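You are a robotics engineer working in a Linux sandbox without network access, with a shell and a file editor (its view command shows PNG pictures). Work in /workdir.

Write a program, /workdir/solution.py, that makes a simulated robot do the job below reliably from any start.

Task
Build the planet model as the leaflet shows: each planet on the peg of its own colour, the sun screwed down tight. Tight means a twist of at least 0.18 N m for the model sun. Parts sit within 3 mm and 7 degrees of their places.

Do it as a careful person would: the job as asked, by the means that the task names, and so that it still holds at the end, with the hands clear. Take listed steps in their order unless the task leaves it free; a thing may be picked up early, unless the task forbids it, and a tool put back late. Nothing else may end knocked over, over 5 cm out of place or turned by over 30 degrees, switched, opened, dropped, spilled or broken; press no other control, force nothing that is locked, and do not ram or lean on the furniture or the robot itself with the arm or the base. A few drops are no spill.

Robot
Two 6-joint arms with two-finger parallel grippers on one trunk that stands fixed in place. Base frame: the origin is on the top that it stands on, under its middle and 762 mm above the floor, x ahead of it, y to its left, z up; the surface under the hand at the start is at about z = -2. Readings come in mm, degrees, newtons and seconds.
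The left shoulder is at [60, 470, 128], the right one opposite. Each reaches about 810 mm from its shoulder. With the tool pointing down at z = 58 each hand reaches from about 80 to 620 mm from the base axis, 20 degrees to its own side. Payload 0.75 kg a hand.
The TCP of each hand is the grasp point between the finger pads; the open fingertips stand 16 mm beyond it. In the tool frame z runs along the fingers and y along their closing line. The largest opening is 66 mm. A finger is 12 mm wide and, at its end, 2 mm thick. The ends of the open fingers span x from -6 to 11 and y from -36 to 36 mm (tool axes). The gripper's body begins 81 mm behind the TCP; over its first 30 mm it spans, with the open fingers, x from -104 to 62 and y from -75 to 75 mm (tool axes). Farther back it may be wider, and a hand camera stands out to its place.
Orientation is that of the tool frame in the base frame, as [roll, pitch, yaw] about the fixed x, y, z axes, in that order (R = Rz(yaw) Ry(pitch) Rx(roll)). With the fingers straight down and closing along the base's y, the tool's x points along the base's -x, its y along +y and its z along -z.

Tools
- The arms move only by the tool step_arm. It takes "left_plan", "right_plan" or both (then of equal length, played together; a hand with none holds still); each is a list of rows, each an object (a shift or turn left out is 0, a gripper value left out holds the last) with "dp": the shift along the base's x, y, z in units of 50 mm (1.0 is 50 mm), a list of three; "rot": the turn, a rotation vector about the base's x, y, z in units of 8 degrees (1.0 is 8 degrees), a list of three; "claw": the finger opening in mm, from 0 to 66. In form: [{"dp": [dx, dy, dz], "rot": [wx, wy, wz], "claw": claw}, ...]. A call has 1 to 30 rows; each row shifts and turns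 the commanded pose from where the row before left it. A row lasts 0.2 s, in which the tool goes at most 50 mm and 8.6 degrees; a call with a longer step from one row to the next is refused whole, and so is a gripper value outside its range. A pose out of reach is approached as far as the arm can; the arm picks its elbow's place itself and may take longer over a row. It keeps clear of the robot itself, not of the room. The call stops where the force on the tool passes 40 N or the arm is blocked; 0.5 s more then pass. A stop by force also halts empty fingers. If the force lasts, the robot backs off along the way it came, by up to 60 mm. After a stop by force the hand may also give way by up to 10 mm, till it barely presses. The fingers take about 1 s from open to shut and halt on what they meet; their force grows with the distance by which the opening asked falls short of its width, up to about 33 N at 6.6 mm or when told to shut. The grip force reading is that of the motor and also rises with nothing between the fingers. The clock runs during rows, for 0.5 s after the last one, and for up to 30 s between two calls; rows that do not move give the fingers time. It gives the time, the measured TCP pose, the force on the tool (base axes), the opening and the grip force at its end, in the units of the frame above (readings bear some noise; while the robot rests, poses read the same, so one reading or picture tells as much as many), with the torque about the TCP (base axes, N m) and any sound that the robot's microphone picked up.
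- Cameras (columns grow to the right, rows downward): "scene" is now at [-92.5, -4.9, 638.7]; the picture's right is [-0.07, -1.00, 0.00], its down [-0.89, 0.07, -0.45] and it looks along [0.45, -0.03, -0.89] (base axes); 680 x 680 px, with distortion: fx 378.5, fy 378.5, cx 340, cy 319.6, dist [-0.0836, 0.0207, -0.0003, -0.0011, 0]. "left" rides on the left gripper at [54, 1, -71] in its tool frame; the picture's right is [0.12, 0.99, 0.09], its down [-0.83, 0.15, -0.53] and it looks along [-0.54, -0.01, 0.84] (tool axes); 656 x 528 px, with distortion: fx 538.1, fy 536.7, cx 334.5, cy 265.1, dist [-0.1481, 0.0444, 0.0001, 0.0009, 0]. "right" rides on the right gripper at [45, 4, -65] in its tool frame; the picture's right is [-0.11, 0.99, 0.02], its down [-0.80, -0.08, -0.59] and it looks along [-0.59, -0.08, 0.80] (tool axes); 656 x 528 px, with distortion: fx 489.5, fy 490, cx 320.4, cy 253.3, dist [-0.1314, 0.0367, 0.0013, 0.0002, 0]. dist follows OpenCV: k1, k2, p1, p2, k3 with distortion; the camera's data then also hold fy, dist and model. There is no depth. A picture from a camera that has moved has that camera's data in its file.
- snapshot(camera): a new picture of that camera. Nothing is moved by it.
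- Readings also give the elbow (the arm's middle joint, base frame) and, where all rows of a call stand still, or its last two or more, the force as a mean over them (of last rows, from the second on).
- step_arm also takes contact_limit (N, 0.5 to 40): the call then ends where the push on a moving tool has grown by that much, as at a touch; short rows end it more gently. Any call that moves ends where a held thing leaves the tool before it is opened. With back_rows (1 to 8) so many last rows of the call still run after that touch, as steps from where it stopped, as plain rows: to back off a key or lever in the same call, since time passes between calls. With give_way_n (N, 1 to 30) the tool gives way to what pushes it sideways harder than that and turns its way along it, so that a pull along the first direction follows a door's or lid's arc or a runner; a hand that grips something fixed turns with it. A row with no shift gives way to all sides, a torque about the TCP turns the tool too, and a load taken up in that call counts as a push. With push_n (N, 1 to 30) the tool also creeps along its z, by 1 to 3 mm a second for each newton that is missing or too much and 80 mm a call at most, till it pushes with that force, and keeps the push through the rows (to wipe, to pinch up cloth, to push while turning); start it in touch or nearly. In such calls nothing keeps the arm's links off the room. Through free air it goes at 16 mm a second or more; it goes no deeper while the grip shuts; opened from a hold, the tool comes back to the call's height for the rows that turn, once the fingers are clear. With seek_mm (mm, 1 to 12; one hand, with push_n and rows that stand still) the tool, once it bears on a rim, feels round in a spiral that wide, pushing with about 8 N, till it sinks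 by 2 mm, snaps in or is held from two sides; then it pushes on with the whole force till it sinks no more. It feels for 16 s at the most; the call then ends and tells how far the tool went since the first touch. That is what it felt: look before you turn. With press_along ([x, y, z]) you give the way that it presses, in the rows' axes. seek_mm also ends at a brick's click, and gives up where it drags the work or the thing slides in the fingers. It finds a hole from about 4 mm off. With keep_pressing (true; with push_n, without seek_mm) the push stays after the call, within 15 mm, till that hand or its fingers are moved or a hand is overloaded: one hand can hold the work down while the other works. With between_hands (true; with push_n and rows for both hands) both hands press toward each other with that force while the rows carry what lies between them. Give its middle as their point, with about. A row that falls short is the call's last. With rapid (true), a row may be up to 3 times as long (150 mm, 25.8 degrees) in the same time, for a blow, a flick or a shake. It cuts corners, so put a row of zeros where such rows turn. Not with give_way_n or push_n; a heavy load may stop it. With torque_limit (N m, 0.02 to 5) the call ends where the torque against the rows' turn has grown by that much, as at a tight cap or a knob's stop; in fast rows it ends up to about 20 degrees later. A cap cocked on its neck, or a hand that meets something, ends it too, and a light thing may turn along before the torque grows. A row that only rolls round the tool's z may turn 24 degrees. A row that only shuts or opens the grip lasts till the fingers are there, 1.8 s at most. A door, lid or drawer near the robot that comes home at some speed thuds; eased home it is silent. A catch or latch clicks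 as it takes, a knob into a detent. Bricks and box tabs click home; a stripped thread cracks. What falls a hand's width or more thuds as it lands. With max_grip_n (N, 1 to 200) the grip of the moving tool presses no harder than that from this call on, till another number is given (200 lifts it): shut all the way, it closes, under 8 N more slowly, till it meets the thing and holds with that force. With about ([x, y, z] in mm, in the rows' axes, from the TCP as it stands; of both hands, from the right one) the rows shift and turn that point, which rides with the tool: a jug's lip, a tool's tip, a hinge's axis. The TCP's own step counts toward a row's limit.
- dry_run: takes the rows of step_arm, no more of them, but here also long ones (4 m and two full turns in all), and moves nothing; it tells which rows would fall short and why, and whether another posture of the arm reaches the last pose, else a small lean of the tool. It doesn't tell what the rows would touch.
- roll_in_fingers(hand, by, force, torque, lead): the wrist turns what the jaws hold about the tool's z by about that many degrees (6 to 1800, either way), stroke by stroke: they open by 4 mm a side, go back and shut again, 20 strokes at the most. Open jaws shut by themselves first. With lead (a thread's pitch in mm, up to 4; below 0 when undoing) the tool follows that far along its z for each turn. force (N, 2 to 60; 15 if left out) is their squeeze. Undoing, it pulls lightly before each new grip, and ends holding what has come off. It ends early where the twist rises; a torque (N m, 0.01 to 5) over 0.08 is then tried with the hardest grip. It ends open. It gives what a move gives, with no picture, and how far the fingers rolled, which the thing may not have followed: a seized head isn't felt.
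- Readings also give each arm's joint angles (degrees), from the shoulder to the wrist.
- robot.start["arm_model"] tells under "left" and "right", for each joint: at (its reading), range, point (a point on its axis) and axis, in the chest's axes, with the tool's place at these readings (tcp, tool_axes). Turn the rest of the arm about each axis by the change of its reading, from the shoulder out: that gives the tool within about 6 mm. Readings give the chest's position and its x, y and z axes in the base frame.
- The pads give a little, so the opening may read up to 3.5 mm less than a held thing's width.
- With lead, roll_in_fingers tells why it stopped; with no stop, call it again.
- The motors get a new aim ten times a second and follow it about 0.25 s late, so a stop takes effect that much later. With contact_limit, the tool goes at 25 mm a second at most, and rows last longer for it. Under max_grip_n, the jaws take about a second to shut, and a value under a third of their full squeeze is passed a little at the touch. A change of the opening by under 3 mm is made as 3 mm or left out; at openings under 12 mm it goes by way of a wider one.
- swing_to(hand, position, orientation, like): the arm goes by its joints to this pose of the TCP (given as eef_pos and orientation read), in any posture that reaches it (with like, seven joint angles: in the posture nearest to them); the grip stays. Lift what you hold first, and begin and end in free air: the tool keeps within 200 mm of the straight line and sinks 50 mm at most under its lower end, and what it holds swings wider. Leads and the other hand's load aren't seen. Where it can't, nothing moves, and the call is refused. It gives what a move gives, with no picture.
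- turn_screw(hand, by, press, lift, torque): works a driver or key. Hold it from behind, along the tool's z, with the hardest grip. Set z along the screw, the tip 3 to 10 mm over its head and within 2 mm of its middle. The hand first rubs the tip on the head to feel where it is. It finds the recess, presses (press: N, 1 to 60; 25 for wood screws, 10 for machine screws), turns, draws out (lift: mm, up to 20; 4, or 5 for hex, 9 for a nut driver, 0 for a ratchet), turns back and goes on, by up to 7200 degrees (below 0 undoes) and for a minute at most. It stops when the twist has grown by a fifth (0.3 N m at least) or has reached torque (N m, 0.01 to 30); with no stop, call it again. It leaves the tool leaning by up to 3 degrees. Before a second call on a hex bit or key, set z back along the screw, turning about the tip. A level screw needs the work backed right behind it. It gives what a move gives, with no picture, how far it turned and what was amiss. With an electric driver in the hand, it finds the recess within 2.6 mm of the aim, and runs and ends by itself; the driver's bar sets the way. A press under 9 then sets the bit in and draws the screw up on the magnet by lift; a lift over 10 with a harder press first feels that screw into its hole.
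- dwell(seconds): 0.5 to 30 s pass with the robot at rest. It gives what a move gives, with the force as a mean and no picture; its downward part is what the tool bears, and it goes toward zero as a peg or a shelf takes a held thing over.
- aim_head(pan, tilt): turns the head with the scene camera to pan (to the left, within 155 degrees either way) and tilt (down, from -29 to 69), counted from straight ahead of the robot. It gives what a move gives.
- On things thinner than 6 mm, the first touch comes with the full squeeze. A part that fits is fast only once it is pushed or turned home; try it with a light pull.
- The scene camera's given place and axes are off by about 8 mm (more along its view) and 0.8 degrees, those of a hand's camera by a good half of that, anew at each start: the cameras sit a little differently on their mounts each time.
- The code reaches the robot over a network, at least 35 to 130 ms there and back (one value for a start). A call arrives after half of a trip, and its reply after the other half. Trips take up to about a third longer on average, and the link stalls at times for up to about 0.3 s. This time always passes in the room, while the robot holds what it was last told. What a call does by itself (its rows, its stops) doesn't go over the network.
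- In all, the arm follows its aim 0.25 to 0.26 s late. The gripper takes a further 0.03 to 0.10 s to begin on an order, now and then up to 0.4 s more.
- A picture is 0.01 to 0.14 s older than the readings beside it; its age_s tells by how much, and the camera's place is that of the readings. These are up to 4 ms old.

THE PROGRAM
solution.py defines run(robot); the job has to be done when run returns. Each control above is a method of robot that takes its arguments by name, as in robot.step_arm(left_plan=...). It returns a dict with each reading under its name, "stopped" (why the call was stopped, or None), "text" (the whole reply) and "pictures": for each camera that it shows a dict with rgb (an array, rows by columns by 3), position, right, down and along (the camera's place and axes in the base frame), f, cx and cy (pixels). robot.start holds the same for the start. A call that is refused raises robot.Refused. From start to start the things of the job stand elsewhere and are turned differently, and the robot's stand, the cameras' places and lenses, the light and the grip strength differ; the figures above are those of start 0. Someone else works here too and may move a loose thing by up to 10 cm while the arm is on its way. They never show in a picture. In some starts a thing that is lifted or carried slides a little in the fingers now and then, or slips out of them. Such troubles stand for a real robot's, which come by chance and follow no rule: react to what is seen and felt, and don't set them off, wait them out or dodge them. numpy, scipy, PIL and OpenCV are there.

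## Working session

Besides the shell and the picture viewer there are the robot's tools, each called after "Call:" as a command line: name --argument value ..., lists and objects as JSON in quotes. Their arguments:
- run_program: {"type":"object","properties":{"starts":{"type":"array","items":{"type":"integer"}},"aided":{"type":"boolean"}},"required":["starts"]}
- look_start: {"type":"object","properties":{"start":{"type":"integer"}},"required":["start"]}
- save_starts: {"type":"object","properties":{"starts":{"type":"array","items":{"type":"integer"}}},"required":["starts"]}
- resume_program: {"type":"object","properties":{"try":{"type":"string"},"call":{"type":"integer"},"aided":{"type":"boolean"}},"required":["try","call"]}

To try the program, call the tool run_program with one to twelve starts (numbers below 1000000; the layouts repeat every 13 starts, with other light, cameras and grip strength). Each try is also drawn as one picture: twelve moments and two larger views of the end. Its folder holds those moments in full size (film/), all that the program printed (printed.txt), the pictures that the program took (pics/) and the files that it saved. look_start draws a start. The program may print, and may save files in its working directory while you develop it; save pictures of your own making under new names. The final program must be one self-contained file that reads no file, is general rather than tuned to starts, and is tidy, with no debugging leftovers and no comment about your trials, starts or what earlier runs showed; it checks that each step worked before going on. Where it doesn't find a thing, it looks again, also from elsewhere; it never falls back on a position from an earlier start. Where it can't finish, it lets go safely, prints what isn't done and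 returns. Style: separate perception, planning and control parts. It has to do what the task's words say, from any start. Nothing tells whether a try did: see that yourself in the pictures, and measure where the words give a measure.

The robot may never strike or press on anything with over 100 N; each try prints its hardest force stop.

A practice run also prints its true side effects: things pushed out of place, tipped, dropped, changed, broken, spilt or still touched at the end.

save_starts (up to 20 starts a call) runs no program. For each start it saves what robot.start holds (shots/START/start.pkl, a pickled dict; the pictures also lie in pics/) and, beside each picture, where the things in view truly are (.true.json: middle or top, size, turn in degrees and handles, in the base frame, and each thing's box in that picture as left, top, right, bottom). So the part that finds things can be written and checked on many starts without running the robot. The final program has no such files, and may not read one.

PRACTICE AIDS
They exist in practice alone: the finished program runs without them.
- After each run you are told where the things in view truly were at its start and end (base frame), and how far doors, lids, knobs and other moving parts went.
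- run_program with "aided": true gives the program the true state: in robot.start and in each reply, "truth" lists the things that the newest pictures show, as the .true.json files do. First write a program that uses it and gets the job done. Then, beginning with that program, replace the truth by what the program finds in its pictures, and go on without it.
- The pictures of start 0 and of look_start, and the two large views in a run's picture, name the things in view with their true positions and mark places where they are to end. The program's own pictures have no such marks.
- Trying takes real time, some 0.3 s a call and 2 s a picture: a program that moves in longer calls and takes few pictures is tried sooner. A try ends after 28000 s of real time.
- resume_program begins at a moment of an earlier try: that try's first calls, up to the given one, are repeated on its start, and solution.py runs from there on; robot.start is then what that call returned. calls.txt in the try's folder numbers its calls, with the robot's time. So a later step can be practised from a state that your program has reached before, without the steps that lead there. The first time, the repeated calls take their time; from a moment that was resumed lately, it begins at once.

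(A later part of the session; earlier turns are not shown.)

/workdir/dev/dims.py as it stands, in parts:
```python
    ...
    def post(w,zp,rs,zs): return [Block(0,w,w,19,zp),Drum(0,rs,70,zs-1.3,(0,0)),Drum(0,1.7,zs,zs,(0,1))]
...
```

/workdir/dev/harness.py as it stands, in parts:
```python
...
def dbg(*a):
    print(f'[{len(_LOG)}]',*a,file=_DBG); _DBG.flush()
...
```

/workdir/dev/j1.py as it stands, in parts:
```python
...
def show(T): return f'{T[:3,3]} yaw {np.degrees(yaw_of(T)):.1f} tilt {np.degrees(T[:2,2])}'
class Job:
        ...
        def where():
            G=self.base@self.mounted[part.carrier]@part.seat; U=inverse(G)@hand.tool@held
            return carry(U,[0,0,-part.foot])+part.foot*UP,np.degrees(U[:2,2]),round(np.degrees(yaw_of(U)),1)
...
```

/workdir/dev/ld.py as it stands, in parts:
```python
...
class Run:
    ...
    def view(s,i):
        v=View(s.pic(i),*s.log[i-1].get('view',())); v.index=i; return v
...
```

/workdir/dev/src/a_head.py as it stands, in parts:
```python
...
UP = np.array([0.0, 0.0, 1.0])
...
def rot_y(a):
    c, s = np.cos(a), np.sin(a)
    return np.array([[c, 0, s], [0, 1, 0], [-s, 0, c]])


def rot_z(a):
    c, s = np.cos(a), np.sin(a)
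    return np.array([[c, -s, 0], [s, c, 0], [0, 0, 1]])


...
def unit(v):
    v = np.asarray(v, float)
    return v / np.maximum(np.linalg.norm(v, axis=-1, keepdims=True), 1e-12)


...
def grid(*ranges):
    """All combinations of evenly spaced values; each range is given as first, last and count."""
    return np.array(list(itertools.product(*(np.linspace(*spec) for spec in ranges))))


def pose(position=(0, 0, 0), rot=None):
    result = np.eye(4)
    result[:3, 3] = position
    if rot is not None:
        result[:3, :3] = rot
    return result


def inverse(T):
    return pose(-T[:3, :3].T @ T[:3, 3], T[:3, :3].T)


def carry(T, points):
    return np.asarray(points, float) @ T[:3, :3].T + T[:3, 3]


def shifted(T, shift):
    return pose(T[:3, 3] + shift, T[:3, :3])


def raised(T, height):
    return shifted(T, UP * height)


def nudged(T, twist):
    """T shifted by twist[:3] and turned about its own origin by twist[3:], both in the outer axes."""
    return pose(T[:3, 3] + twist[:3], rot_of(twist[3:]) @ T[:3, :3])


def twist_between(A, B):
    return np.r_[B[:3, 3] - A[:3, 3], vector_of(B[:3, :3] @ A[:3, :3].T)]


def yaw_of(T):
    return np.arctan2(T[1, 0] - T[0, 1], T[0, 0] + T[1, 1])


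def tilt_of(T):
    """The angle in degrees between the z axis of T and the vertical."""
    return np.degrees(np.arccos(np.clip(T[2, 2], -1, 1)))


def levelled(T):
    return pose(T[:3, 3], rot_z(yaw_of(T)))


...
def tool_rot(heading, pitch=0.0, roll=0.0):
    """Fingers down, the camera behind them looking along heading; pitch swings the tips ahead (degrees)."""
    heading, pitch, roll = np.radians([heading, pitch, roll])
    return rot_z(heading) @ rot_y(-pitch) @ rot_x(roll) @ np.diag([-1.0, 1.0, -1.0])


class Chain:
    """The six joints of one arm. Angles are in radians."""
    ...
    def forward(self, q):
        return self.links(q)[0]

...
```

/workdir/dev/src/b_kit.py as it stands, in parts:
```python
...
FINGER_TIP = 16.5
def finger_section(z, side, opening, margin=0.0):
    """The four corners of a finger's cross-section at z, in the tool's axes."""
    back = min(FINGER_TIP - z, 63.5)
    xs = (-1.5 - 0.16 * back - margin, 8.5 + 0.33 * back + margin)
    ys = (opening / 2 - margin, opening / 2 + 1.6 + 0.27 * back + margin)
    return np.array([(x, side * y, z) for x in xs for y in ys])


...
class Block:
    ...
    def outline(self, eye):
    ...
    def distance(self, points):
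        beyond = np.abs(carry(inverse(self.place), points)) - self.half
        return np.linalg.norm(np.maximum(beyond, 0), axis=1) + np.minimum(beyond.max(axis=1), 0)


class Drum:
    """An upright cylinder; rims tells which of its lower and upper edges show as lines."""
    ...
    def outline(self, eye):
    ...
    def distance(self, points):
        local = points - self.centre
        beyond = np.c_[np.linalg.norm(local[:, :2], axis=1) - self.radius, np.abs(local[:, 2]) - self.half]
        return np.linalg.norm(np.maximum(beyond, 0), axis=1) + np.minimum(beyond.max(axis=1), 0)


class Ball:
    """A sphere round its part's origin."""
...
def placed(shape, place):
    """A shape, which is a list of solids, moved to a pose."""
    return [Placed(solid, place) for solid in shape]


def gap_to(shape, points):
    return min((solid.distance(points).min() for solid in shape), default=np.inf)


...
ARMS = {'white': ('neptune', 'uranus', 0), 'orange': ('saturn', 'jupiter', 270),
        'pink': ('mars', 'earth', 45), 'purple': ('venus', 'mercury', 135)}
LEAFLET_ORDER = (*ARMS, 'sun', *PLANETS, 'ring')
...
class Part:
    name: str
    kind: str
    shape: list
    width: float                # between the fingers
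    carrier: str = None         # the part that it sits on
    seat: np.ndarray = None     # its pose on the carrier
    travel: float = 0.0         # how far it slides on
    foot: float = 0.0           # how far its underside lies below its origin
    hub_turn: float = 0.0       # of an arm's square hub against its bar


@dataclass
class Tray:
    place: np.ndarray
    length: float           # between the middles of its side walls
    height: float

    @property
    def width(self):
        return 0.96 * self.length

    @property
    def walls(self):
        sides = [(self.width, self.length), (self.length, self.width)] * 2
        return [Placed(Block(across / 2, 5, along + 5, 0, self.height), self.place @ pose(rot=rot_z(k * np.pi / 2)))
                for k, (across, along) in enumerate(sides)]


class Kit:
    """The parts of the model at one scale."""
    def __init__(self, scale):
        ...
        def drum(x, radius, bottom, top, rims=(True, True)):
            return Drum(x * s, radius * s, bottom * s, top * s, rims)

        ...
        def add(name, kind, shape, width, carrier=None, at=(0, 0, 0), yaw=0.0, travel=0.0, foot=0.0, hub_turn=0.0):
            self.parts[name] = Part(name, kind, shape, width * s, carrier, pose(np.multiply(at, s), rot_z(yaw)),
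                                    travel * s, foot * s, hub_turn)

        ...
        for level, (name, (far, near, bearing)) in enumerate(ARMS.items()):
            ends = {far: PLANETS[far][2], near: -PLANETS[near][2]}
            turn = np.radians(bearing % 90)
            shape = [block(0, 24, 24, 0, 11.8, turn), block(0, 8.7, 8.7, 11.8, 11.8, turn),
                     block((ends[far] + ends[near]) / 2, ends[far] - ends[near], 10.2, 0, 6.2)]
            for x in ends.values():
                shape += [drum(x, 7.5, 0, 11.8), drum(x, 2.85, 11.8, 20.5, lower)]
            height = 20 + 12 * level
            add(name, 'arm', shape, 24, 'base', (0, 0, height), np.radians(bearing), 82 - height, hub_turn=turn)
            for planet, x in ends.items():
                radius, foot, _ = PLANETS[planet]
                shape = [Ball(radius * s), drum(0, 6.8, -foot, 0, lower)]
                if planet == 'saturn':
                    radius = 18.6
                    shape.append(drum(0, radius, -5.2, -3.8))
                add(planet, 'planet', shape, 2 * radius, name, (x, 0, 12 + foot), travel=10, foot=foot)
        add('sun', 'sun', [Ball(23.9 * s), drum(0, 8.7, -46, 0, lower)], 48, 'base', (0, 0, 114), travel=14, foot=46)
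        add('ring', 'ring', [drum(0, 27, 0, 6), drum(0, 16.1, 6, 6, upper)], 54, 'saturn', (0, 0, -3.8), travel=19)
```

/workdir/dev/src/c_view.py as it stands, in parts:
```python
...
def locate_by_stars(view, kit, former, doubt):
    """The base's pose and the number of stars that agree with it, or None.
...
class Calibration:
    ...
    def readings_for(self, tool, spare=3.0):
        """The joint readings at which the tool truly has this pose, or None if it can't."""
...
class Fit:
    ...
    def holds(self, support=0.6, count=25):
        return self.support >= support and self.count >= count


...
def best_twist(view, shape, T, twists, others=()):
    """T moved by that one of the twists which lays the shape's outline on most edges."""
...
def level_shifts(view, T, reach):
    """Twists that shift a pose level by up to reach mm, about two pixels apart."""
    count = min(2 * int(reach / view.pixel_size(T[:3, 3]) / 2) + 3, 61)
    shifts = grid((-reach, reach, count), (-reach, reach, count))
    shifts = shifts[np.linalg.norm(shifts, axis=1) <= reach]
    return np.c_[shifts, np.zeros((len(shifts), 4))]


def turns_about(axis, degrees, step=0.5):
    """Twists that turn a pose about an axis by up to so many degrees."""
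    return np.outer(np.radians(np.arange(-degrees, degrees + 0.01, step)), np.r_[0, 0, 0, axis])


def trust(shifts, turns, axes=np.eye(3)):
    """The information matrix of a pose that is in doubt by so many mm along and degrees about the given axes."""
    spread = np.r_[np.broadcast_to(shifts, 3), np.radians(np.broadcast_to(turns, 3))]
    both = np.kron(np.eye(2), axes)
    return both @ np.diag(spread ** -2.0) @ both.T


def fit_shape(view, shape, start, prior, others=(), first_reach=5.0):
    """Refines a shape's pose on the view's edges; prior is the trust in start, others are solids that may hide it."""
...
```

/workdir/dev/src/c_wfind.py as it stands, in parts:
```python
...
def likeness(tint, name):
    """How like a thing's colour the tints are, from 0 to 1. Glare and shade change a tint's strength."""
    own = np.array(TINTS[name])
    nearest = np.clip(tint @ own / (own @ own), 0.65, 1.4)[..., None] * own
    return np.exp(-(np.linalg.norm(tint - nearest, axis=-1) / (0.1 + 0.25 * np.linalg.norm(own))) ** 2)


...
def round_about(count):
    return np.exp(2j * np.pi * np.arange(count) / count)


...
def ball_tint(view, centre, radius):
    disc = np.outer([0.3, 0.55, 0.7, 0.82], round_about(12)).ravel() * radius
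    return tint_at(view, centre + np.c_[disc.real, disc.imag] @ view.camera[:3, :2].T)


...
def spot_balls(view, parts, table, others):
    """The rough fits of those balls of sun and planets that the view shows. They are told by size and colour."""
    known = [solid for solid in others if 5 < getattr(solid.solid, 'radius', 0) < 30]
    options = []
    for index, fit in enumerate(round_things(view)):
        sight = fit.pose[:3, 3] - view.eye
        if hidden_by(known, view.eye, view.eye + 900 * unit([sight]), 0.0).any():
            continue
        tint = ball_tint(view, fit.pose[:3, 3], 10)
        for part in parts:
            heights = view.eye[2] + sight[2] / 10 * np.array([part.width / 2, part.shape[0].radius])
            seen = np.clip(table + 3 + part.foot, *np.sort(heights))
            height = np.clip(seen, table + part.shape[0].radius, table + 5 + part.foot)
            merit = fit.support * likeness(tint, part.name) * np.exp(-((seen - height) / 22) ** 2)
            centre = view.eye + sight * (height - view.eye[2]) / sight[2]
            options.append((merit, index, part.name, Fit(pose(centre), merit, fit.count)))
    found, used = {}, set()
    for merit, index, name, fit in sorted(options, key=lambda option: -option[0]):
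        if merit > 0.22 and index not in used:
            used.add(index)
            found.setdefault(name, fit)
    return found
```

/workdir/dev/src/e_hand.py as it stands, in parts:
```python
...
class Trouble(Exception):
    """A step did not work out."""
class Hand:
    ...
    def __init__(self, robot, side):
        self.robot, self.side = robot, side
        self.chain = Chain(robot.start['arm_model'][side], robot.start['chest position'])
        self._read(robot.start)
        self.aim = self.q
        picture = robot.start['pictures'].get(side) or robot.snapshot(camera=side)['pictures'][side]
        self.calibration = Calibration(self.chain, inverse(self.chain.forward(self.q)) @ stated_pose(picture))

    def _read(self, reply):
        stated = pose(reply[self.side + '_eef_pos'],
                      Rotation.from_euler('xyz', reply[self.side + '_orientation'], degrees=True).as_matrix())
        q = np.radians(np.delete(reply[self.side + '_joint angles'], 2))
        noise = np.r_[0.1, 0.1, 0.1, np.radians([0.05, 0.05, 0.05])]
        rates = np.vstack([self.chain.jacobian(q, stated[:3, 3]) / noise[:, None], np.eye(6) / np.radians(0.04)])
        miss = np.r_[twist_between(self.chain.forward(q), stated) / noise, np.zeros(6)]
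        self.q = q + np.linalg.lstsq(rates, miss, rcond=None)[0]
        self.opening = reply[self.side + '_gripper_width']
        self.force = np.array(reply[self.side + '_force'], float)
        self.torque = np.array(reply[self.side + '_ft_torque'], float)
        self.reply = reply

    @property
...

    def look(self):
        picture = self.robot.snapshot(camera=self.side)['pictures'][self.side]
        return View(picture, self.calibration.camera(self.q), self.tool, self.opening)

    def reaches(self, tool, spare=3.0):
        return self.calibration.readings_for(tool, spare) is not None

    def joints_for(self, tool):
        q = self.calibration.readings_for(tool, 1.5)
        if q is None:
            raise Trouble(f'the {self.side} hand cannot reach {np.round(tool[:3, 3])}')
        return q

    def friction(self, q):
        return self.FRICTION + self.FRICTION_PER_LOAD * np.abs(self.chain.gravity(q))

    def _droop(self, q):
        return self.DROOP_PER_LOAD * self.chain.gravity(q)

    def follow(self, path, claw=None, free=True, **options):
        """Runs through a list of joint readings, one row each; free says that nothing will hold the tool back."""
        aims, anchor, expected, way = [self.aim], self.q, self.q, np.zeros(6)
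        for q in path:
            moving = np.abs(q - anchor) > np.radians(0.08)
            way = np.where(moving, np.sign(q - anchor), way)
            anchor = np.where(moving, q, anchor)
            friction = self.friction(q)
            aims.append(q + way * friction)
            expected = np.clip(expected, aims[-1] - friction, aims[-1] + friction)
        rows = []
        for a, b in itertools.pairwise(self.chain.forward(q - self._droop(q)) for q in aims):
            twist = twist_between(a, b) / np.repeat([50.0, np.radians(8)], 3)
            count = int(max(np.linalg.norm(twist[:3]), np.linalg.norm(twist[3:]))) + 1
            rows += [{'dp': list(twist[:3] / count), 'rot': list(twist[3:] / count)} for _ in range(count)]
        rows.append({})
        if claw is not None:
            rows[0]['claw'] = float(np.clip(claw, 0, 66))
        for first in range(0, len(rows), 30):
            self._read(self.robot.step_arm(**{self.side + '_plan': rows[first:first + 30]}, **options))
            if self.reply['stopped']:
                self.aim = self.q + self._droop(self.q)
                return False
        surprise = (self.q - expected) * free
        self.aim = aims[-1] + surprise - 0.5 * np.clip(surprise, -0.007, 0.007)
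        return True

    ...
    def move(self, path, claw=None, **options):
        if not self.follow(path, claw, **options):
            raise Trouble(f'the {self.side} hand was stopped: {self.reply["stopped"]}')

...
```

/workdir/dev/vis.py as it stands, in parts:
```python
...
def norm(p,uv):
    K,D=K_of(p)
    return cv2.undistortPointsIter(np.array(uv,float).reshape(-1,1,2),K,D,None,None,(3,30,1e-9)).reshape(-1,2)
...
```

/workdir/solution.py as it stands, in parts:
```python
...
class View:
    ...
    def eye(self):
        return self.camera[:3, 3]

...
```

```bash
cd /workdir; python - <<'E'
p='dev/src/b_kit.py'; s=open(p).read()
s=s.replace('''    travel: float = 0.0         # how far it slides on
''','''    travel: float = 0.0         # how far above its seat it is just clear of the carrier
''')
s=s.replace('''    hub_turn: float = 0.0       # of an arm's square hub against its bar
''','''    hub_turn: float = 0.0       # of an arm's square hub against its bar

    @cached_property
    def surface(self):
        """Some points on the part."""
        return np.vstack([solid.outline(1e3 * eye)[0][::6] for solid in self.shape for eye in np.eye(3) - 0.2])

    def lying(self, azimuth):
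        """The turn of a globe that lies on its side with its stem towards azimuth."""
        stem = self.shape[1].radius
        tilt = np.arctan2(stem, self.foot) + np.arccos(self.width / 2 / np.hypot(stem, self.foot))
        return rot_z(azimuth) @ rot_y(-tilt)
''')
s=s.replace("    kind: str\n","    kind: str                   # base, arm, globe or ring\n")
s=s.replace("add(planet, 'planet', shape, 2 * radius, name, (x, 0, 12 + foot), travel=10, foot=foot)","add(planet, 'globe', shape, 2 * radius, name, (x, 0, 12 + foot), travel=12.5, foot=foot)")
s=s.replace("add('sun', 'sun', [Ball(23.9 * s), drum(0, 8.7, -46, 0, lower)], 48, 'base', (0, 0, 114), travel=14, foot=46)","add('sun', 'globe', [Ball(23.9 * s), drum(0, 8.7, -46, 0, lower)], 48, 'base', (0, 0, 114), travel=15, foot=46)")
s=s.replace("82 - height","83 - height")
open(p,'w').write(s)
p='dev/src/c_wfind.py'; s=open(p).read()
s=s.replace('''            centre = view.eye + sight * (height - view.eye[2]) / sight[2]''','''            centre = view.eye + sight * ((height + table + 3 + part.foot) / 2 - view.eye[2]) / sight[2]''')
s+='''
SPOTTERS = {'arm': spot_arms, 'ring': spot_ring, 'globe': spot_balls}


def lie_of(part, sightings, others):
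    """The fit of a globe that may stand or lie, from views paired with its ball's rough centre in each."""
    rays = [unit(centre - view.eye) for view, centre in sightings]
    weights = [np.eye(3) - 0.97 * np.outer(ray, ray) for ray in rays]
    middle = np.linalg.solve(sum(weights), sum(w @ centre for w, (_, centre) in zip(weights, sightings)))
    turns = [np.eye(3)] + [part.lying(azimuth) @ rot_y(-further) for azimuth in np.angle(round_about(24))
                           for further in np.radians([0, 25, 50])]

    def fits(turn):
        return [fit_shape(view, part.shape, pose(view.eye + ray * (ray @ (middle - view.eye)), turn),
                          trust(3, 6 if turn[2, 2] < 1 else 2), others, 7.0) for ray, (view, _) in zip(rays, sightings)]

    def merit(fit):
        return fit.count * (fit.support - 0.45)

    return max(max(map(fits, turns), key=lambda group: sum(map(merit, group))), key=merit)

'''
open(p,'w').write(s)
E
cat > dev/src/c_xbench.py <<'E'

# ---- Keeping track of things whose place is known ------------------------------------

class Bench:
    """What is known of where things are."""

    def __init__(self):
        self.kit = Kit(0.97)
        self.table = 0.0
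        self.base = None
        self.trays = {}
        self.loose = {}         # the poses of the parts that lie about
        self.mounted = {}       # the poses of the mounted parts on their carriers

    def pose_of(self, name):
        if name in self.mounted:
            return self.pose_of(self.kit.parts[name].carrier) @ self.mounted[name]
        return self.base if name == 'base' else self.loose[name]

    def seat_of(self, part):
        return self.pose_of(part.carrier) @ part.seat

    def shape_of(self, names, frame=np.eye(4)):
        """The named parts as one shape in the given frame."""
        return [solid for name in names
                for solid in placed(self.kit.parts[name].shape, inverse(frame) @ self.pose_of(name))]

    def solids(self, but=None):
        """The trays and all parts but one."""
        walls = [wall for tray in self.trays.values() for wall in tray.walls]
        return walls + self.shape_of(name for name in ('base', *self.mounted, *self.loose) if name != but)

    def find_model(self, view, covers):
        """Finds the model wherever it stands in the view; covers are solids in front of it."""
        found = locate_by_stars(view, self.kit, levelled(raised(self.base, self.table - self.base[2, 3])), (4, 0.02))
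        if found is None:
            return False
        shape = self.shape_of(self.mounted, self.base)
        turns = [found[0] @ pose(rot=rot_z(k * np.pi / 2)) for k in range(4 if self.mounted else 1)]
        self.base = max(turns, key=lambda T: fit_shape(
            view, shape, best_twist(view, shape, T, turns_about(UP, 7), covers), trust(1, 1), covers).support)
        self._track_arms(view, covers)
        dbg('  found model', show(self.base), found[1])
        return True

    def track_model(self, view, covers, reach):
        """Corrects the poses of the base and its arms; False if the model is not within reach mm of its place."""
        shape = self.shape_of(['base', *self.mounted], self.base)
        covers = covers + self.shape_of(self.loose)
        found = locate_by_stars(view, self.kit, self.base, (1.5, 0.007))
        if found and np.linalg.norm(twist_between(self.base, found[0]) * np.repeat([1, 100], 3)) < 15:
            start, prior = found[0], trust(0.4, (0.2, 0.2, 0.05))
        else:
            start = best_twist(view, shape, self.base, level_shifts(view, self.base, reach), covers)
            prior = trust((3, 3, 2), (0.5, 0.5, 0.2))
        fit = fit_shape(view, shape, start, prior, covers, 8.0)
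        note('model', view, shape, fit, self.base, found and found[1])
        if not fit.holds(0.35, 60):
            return False
        self.base = fit.pose
        self._track_arms(view, covers)
        return True

    def _track_arms(self, view, covers):
        """The arms have some play on the post."""
        for name in ARMS.keys() & self.mounted.keys():
            part, others = self.kit.parts[name], covers + self.solids(name)
            T = best_twist(view, part.shape, self.seat_of(part), turns_about(UP, 8), others)
            fit = fit_shape(view, part.shape, T, trust(0.3, (0.3, 0.3, 3)), others)
            if fit.holds(0.5, 50):
                self.mounted[name] = pose(part.seat[:3, 3], rot_z(yaw_of(inverse(self.base) @ fit.pose)))

    def track_seat(self, view, part, covers):
        """A part's seat, measured on its carrier."""
        if part.carrier == 'base':
            return self.seat_of(part)
        carrier, start = self.kit.parts[part.carrier], self.pose_of(part.carrier)
        prior = trust(0.4, (0.4, 0.4, 2)) if carrier.kind == 'arm' else trust((2, 2, 0.7), 0.3)
        fit = fit_shape(view, carrier.shape, start, prior, covers + self.solids(carrier.name), 9.0)
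        note('carrier', view, carrier.shape, fit, start)
        return fit.pose @ part.seat if fit.holds(0.4) else None

    def track_loose(self, view, part, reach):
        """Corrects a loose part's pose; False if it is not within reach mm of it, or lies differently."""
        at, others = self.loose[part.name], self.solids(part.name)
        T = best_twist(view, part.shape, at, level_shifts(view, at, reach), others)
        if part.kind == 'arm':
            T = best_twist(view, part.shape, T, turns_about(UP, 4), others)
        standing = part.kind == 'globe' and tilt_of(at) < 3
        fit = fit_shape(view, part.shape, T, trust((8, 8, 5), 0.5 if standing else 2), others, 8.0)
        note('loose ' + part.name, view, part.shape, fit, at)
        if not fit.holds(0.5):
            return False
        if part.kind == 'globe':
            stem = fit_shape(view, part.shape[1:2], fit.pose, trust(0.3, 1), others + placed(part.shape[::2], fit.pose))
            colour = likeness(ball_tint(view, fit.pose[:3, 3], part.shape[0].radius), part.name)
            dbg('   stem', round(stem.support, 2), stem.count, 'colour', round(colour, 2))
            if colour < 0.1 or (stem.count >= 12 and stem.support < 0.35):
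                return False
        self.loose[part.name] = fit.pose
        return True

    def fit_on_seat(self, view, part):
        """The fit of a part on its seat or anywhere on the way down to it."""
        seat, others = self.seat_of(part), self.solids(part.name)
        twists = np.outer(np.arange(0, part.travel + 3, 0.5), np.r_[UP, 0, 0, 0])
        if part.kind == 'arm':
            twists = (twists[::2, None] + turns_about(UP, 6, 1)).reshape(-1, 6)
        start = best_twist(view, part.shape, seat, twists, others)
        fit = fit_shape(view, part.shape, start, trust((0.5, 0.5, 5), 3), others, 7.0)
        note('on seat ' + part.name, view, part.shape, fit, seat)
        return fit


def fit_in_fingers(view, part, held):
    """The fit of a part that is held about so in the tool; it may have slid and swung between the pads."""
    start, axes = view.tool @ held, view.tool[:3, :3]
    prior = trust((2, 1, 2), (3, 5, 3), axes)
    fits = [fit_shape(view, part.shape, start, prior, first_reach=8.0)]
    for x, z, swing in sorted(grid((-9, 9, 7), (-6, 9, 6), (-16, 16, 3)), key=lambda v: np.abs(v) @ [1, 1, 0.4]):
        if fits[-1].holds(0.75):
            break
        T = nudged(start, np.r_[axes @ [x, 0, z], axes[:, 1] * np.radians(swing)])
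        fits.append(fit_shape(view, part.shape, fit_shape(view, part.shape, T, prior, first_reach=14.0).pose, prior))
    fit = max(fits, key=lambda fit: fit.support * min(fit.count, 60))
    note('held ' + part.name, view, part.shape, fit, start, len(fits))
    return fit

E
cat > dev/src/d_plan.py <<'E'

# ======================================================================================
# Planning
# ======================================================================================

HAND_BODY = np.vstack([grid((34, 66, 4), (-18, 18, 4), (-81, -54, 3)),
                       grid((-30, 40, 5), (-75, 75, 11), (-105, -81, 2)),
                       grid((-104, -30, 6), (-30, 30, 5), (-105, -81, 2)),
                       grid((-35, 35, 3), (-35, 35, 3), (-230, -130, 4))])
TRUNK = [Drum(0, 45, 0, 700), Drum(0, 62, 0, 20)]
MODEL_YAW = np.radians(-135)        # turned so, the model lets the left hand hold each arm square to its hub


def finger_points(opening):
    """Points on the fingers, in the tool's axes."""
    mix = np.array([[1, 0, 0, 0], [0, 1, 0, 0], [0, 0, 1, 0], [0, 0, 0, 1], [.5, 0, .5, 0], [0, .5, 0, .5]])
    depths = FINGER_TIP - 88 * np.linspace(0, 1, 14) ** 1.4
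    return np.vstack([mix @ finger_section(z, side, opening) for z in depths for side in (-1, 1)])


def opening_for(part):
    return min(part.width + 16, 66)


def awkwardness(hand, tool, opening, rise, solids, bench):
    """How unfit a tool pose is for work: infinite where the hand can't be there and rise mm above."""
    q = hand.calibration.readings_for(tool, 6)
    if q is None or not hand.reaches(raised(tool, rise), 6):
        return np.inf
    body = carry(tool, HAND_BODY)
    points = np.vstack([body, carry(tool, finger_points(opening))])
    points = np.vstack([points, points + 15 * UP])
    gaps = np.array([body[:, 2].min() - bench.table - 5] + [solid.distance(points).min() for solid in solids])
    stretch = np.linalg.norm(tool[:3, 3] - tool[:3, 2] * Chain.HAND - hand.chain.shoulder)
    tray = bench.trays[hand.side]
    beyond_tray = body[:, 0].max() - tray.place[0, 3] - tray.width / 2 - 10
    excess = [*(7 - gaps) / 2, (stretch - 550) / 20, beyond_tray / 25, abs(q[3]) / 0.9, abs(q[5]) / 2.5,
              (0.6 - q[4]) / 0.2]
    return np.sum(np.maximum(excess, 0) ** 2)


def globe_grips(part, at):
    """Tool poses that take a globe by its ball, each after its penalty."""
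    tilt = np.radians(tilt_of(at))
    lying = tilt > 0.4
    room = max(part.width / 2, part.foot * np.cos(tilt) + part.shape[1].radius * np.sin(tilt)) - 1.2
    first = np.degrees(np.arctan2(at[1, 2], at[0, 2])) if lying else 0
    pitches = {-38: 1, -30: 0.5, -20: 0, 0: 0, 20: 0, 38: 1} if lying else {28: 0, 20: 1, 36: 0.5, 46: 2}
    for heading, (pitch, penalty) in itertools.product(first + np.arange(0, 360, 15), pitches.items()):
        rot = tool_rot(heading, pitch)
        tool = pose(at[:3, 3] - rot @ [4.5, 0, 3.0], rot)
        below = at[2, 3] - carry(tool, finger_section(FINGER_TIP, 1, 0))[:, 2].min()
        back = (UP - rot[:, 2]) / (1 - rot[2, 2])
        askew = abs(rot[:, 1] @ at[:3, 2])
        if askew < 0.7:
            yield penalty + 4 * askew, shifted(tool, back * max(below - room, 0))
            if lying:
                yield penalty + 4 * askew + 5, shifted(tool, back * (below - 5))


def flat_grips(part, at):
    """Tool poses that take an arm by its hub, the base by its post or the ring by its rim, each after its penalty."""
    step = {'arm': 90 if part.hub_turn else 180, 'base': 90, 'ring': 15}[part.kind]
    tip = {'arm': 6.8 if part.hub_turn else 2.5, 'base': 36.0, 'ring': -1.0}[part.kind]
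    pitches = {0: 0, 10: 0.2, 20: 0.8, 30: 2, 40: 5, -12: 1}
    for heading, (pitch, penalty) in itertools.product(np.arange(0, 360, step), pitches.items()):
        rot = tool_rot(heading + np.degrees(part.hub_turn), pitch)
        lean = np.sin(np.radians(pitch))
        yield penalty, at @ pose((tip + 5 * abs(lean)) * UP - rot @ [3.5 + 3 * lean, 0, FINGER_TIP], rot)


@dataclass
class Goal:
    pose: np.ndarray
    final: bool             # the part's seat, as against a resting place on the way to it
    penalty: float = 0.0


@dataclass
class Transfer:
    cost: float
    hand: object = None
    grip: np.ndarray = None         # the tool's pose when it takes the part
    release: np.ndarray = None      # and when it sets it down
    goal: Goal = None


def resting_places(hand, part, bench):
    """Goals on the free table beside the trunk, where a globe can be stood up or laid in a handier way."""
    spots = grid((95, 55, 3), (200, 260, 3), (bench.table, bench.table, 1)) * [1, np.sign(hand.chain.shoulder[1]), 1]
    spot = max(spots, key=lambda spot: min(gap_to(bench.solids(part.name), spot[None]), 65))
    goals = [Goal(pose(spot + part.foot * UP), False, 14.0)]
    if part.kind == 'globe':
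        goals += [Goal(pose(spot + part.width / 2 * UP, part.lying(azimuth)), False, 28.0) for azimuth in (-0.4, 0.4)]
    return goals


def release_for(hand, part, held, goal, bench):
    """The least awkward tool pose that sets a part, held so, down at a goal; it is given after its cost."""
    solids = bench.solids(part.name) + TRUNK
    spins = np.angle(round_about(24)) if part.kind in ('globe', 'ring') or not goal.final else [0]
    tools = [goal.pose @ pose(rot=rot_z(spin)) @ inverse(held) for spin in spins]
    costs = [awkwardness(hand, tool, part.width + 8, part.travel + 16, solids, bench) for tool in tools]
    stem_unseen = part.kind == 'globe' and goal.final and (held[0, 2] > -0.3 or abs(held[1, 2]) > 0.3)
    return min(costs) + goal.penalty + 40 * stem_unseen, tools[np.argmin(costs)]


def plan_transfer(hand, part, goals, bench):
    """The least awkward way for a hand to take a part to one of the goals."""
    at = bench.pose_of(part.name)
    globe = part.kind == 'globe'
    solids = bench.solids(part.name) + TRUNK + (placed(part.shape[1:2], at) if globe else [])
    grips = [(penalty + awkwardness(hand, tool, opening_for(part), 40, solids, bench), tool)
             for penalty, tool in (globe_grips if globe else flat_grips)(part, at)]
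    best, releases = Transfer(np.inf), {}
    for (cost, grip), goal in itertools.product(sorted(grips, key=lambda grip: grip[0]), goals):
        if cost + goal.penalty >= best.cost:
            continue
        held = inverse(grip) @ at
        if part.kind in ('globe', 'ring'):
            held = held @ pose(rot=rot_z(np.arctan2(-held[1, 0], held[1, 1])))
        key = (id(goal), *np.round(held[:3, 2], 2), *np.round(held[:3, 3]))
        if key not in releases:
            releases[key] = release_for(hand, part, held, goal, bench)
        more, release = releases[key]
        if np.isfinite(more):
            more += 0.3 * abs(hand.joints_for(grip)[5] - hand.joints_for(release)[5])
        if cost + more < best.cost:
            best = Transfer(cost + more, hand, grip, release, goal)
    return best


def building_site(hands, bench):
    """A pose for the base that both hands reach well and where neither it nor its lowest arm meets a tray."""
    base, arm = bench.kit.parts['base'], bench.kit.parts[LEAFLET_ORDER[0]]
    points = np.vstack([base.surface, carry(arm.seat, arm.surface)])
    solids = bench.solids('base')

    def cost(T):
        far = max(np.linalg.norm((T[:3, 3] - hand.chain.shoulder)[:2]) for hand in hands)
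        excess = [(far - 490) / 30, (235 - np.linalg.norm(T[:2, 3])) / 15, (20 - gap_to(solids, carry(T, points))) / 4]
        return np.sum(np.maximum(excess, 0) ** 2)

    sites = grid((170, 280, 23), (-140, 40, 37), (bench.table, bench.table, 1))
    return min((pose(site, rot_z(MODEL_YAW)) for site in sites), key=cost)


def stand_off(hand, tool, height):
    """A reachable pose above and behind the given one, from which the camera still looks at the same spot."""
    back = tool[:3, :3] @ (hand.calibration.mount[:3, 3] - [4, 0, 14])
    aside = unit(back * [1, 1, 0]) * min(np.linalg.norm(back[:2]) / max(back[2], 1), 0.6)
    poses = [shifted(tool, height * share * (UP + slant * aside)) for share in (1, 0.7, 0.4) for slant in (1, 0.5, 0)]
    return next((T for T in poses if hand.reaches(T)), tool)


def aimed_at(hand, target, heading, pitch, roll, distance):
    """A reachable pose from which the camera sees the target, or None; heading counts from the arm's direction."""
    away = target - hand.chain.shoulder
    mount = hand.calibration.mount
    for k in range(16):
        rot = tool_rot(np.degrees(np.arctan2(away[1], away[0])) + heading * max(1 - k / 14, 0), pitch + 3 * k, roll)
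        tool = pose(target - rot @ (mount[:3, 2] * distance + mount[:3, 3]) - rot[:, 0] * [15, 15, 0], rot)
        tool[2, 3] = max(tool[2, 3], 110)
        if hand.reaches(tool, 12) and gap_to(TRUNK, carry(tool, HAND_BODY)) > 10:
            return tool
    return None


def lifted_clear(hand, q, solids, floor, margin):
    """The posture q with the shoulder turned back till hand and load are above floor and margin mm off the solids."""
    local = np.vstack([HAND_BODY, finger_points(hand.opening),
                       carry(hand.held, hand.part.surface) if hand.part else finger_points(66 - hand.opening / 2)])
    for _ in range(20):
        tool = hand.calibration.tool(q)
        points = carry(tool, local)
        lack = max(floor - points[:, 2].min(), margin - gap_to(solids, points))
        if lack <= 0:
            break
        q = q - np.eye(6)[1] * (lack + 4) / np.linalg.norm((tool[:3, 3] - hand.chain.shoulder)[:2])
    return q


def route(hand, goal, bench):
    """Joint readings along a way to the posture goal that rises, swings evenly over all that is known and sinks."""
    knots = np.linspace(hand.q, goal, 15)
    solids = bench.solids()
    floor = bench.table + (40 if hand.part else 90)
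    lifts = np.array([q[1] - lifted_clear(hand, q, solids, floor, 18)[1] for q in knots])
    knots[:, 1] -= np.maximum.reduce([lifts, np.r_[lifts[1:], 0], np.r_[0, lifts[:-1]]])
    knots = np.vstack([hand.q, knots, goal])
    twists = np.array([twist_between(*pair) for pair in itertools.pairwise(map(hand.chain.forward, knots))])
    rows = np.maximum(np.linalg.norm(twists[:, :3] * [1, 1, 1.4], axis=1) / 34,
                      np.linalg.norm(twists[:, 3:], axis=1) / 0.125)
    way = np.r_[0, np.cumsum(rows + 1e-6)]
    speeds = np.r_[0.4, np.ones(int(way[-1])), 0.6, 0.25]
    stops = np.cumsum(speeds) / speeds.sum() * way[-1]
    return list(np.array([np.interp(stops, way, joint) for joint in knots.T]).T)

E
python - <<'E'
p='/workdir/dev/src/e_hand.py'; s=open(p).read()
s=s[:s.index('    def follow(')]
s=s.replace('''        self._read(robot.start)
''','''        self.part = self.held = None        # what the hand holds, and its pose in the tool
        self._read(robot.start)
''')
s=s.replace('''    def look(self):''','''    @property
    def load(self):
        """The solids of what the hand holds."""
        return placed(self.part.shape, self.tool @ self.held) if self.part else []

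    def look(self):''')
s=s.replace('''        self.force = np.array(reply[self.side + '_force'], float)
        self.torque = np.array(reply[self.side + '_ft_torque'], float)
        self.reply = reply
''','''        self.twist = -stated[:3, 2] @ reply[self.side + '_ft_torque']
''')
s+='''    def _step(self, rows, expected_stop=None, **options):
        """Plays rows and says whether all were played; any stop but the expected kind is trouble."""
        for first in range(0, len(rows), 30):
            try:
                reply = self.robot.step_arm(**{self.side + '_plan': rows[first:first + 30]}, **options)
            except self.robot.Refused as refusal:
                raise Trouble(f'a move of the {self.side} hand was refused: {refusal}') from None
            self._read(reply)
            if reply['stopped']:
                self.aim = self.q + self._droop(self.q)
                if expected_stop and expected_stop in reply['stopped']:
                    return False
                raise Trouble(reply['stopped'])
        return True

    def follow(self, path, claw=None, free=True):
        """Runs through a list of joint readings, one row each; free says that nothing will hold the tool back."""
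        aims, anchor, expected, way = [self.aim], self.q, self.q, np.zeros(6)
        for q in path:
            moving = np.abs(q - anchor) > np.radians(0.08)
            way = np.where(moving, np.sign(q - anchor), way)
            anchor = np.where(moving, q, anchor)
            friction = self._friction(q)
            aims.append(q + way * friction)
            expected = np.clip(expected, aims[-1] - friction, aims[-1] + friction)
        rows = []
        for a, b in itertools.pairwise(self.chain.forward(q - self._droop(q)) for q in aims):
            twist = twist_between(a, b) / np.repeat([50.0, np.radians(8)], 3)
            count = int(max(np.linalg.norm(twist[:3]), np.linalg.norm(twist[3:]))) + 1
            rows += [{'dp': list(twist[:3] / count), 'rot': list(twist[3:] / count)} for _ in range(count)]
        if claw is not None:
            rows[0]['claw'] = float(claw)
        self._step(rows + [{}])
        surprise = (self.q - expected) * free
        self.aim = aims[-1] + surprise - 0.5 * np.clip(surprise, -0.007, 0.007)
        if np.abs(surprise).max() > np.radians(4):
            self.aim = self.q + self._droop(self.q)
            raise Trouble(f'the {self.side} hand fell short of its goal')

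    def slide(self, goal, step=15.0, free=True):
        """Goes straight to a pose, by step mm or a third as many degrees a row."""
        start = self.tool
        twist = twist_between(start, goal)
        count = int(max(np.linalg.norm(twist[:3]), 3 * np.degrees(np.linalg.norm(twist[3:]))) / step) + 1
        self.follow([self.joints_for(nudged(start, twist * k / count)) for k in range(1, count + 1)], free=free)

    def nudge(self, *shifts, free=True):
        """Makes small shifts without turning, which is the arm's finest kind of move."""
        rows, tool, q = [], self.tool, self.q
        for shift in shifts:
            count = int(np.linalg.norm(shift) / 4) + 1
            tool = shifted(tool, shift)
            before, q = q, self.joints_for(tool)
            way = (self.chain.forward(q) - self.chain.forward(before))[:3, 3]
            rows += [{'dp': list(way / 50 / count)}] * count
        aim = self.aim + q - self.q
        self._step(rows + [{}])
        lead = self._friction(self.q)
        self.aim = np.clip(aim, self.q - lead, self.q + lead) if free else aim

    def slant(self, away):
        """A steep direction down which all big joints keep turning one way; it leans towards away if it can."""
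        outward = unit((self.tool[:3, 3] - self.chain.shoulder) * [1, 1, 0])
        sideways = np.cross(UP, outward)
        return UP + 0.35 * np.copysign(1, sideways @ away) * sideways + 0.15 * outward

    def bring(self, point, target):
        """Nudges a point that rides with the tool to a target and gives what it then misses by."""
        self.nudge(target - carry(self.tool, point))
        dbg('   bring', target - carry(self.tool, point))
        return target - carry(self.tool, point)

    def lower(self, way):
        """Goes down till something stops it, which is expected after way mm. Gives how far it then presses beyond."""
        top = self.tool[2, 3]
        while top - self.tool[2, 3] < way + 5:
            before = self.tool[2, 3]
            step = np.clip(way - (top - before) + 5, 5, 8)
            self.nudge(-step * UP, free=False)
            lag = step - (before - self.tool[2, 3])
            dbg('   lower', round(top - self.tool[2, 3], 1), 'of', round(way, 1), 'lag', round(lag, 1), force(self))
            if lag > 3.2:
                return lag
        return 0.0

    @property
    def roll_angle(self):
        """The last joint's angle in degrees, counted the way that a screw is tightened."""
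        return np.degrees(self.chain.sense * self.q[5])

    def roll(self, degrees, step=22.0, **options):
        """Turns the last joint, step degrees a row; False if a limit on the torque ended that."""
        count = int(abs(degrees) / step) + 1
        axis = self.chain.forward(self.aim - self._droop(self.aim))[:3, 2]
        self.aim = self.aim + np.eye(6)[5] * self.chain.sense * np.radians(degrees)
        return self._step([{'rot': list(axis * degrees / count / 8)}] * count + [{}] * 2, 'torque', **options)

    def set_fingers(self, opening):
        self._step([{'claw': float(np.clip(opening, 0, 66))}, {}, {}])

'''
s=s.replace("def friction(","def _friction(")
open(p,'w').write('\n'+s)
E
```

```text
(no output)
```

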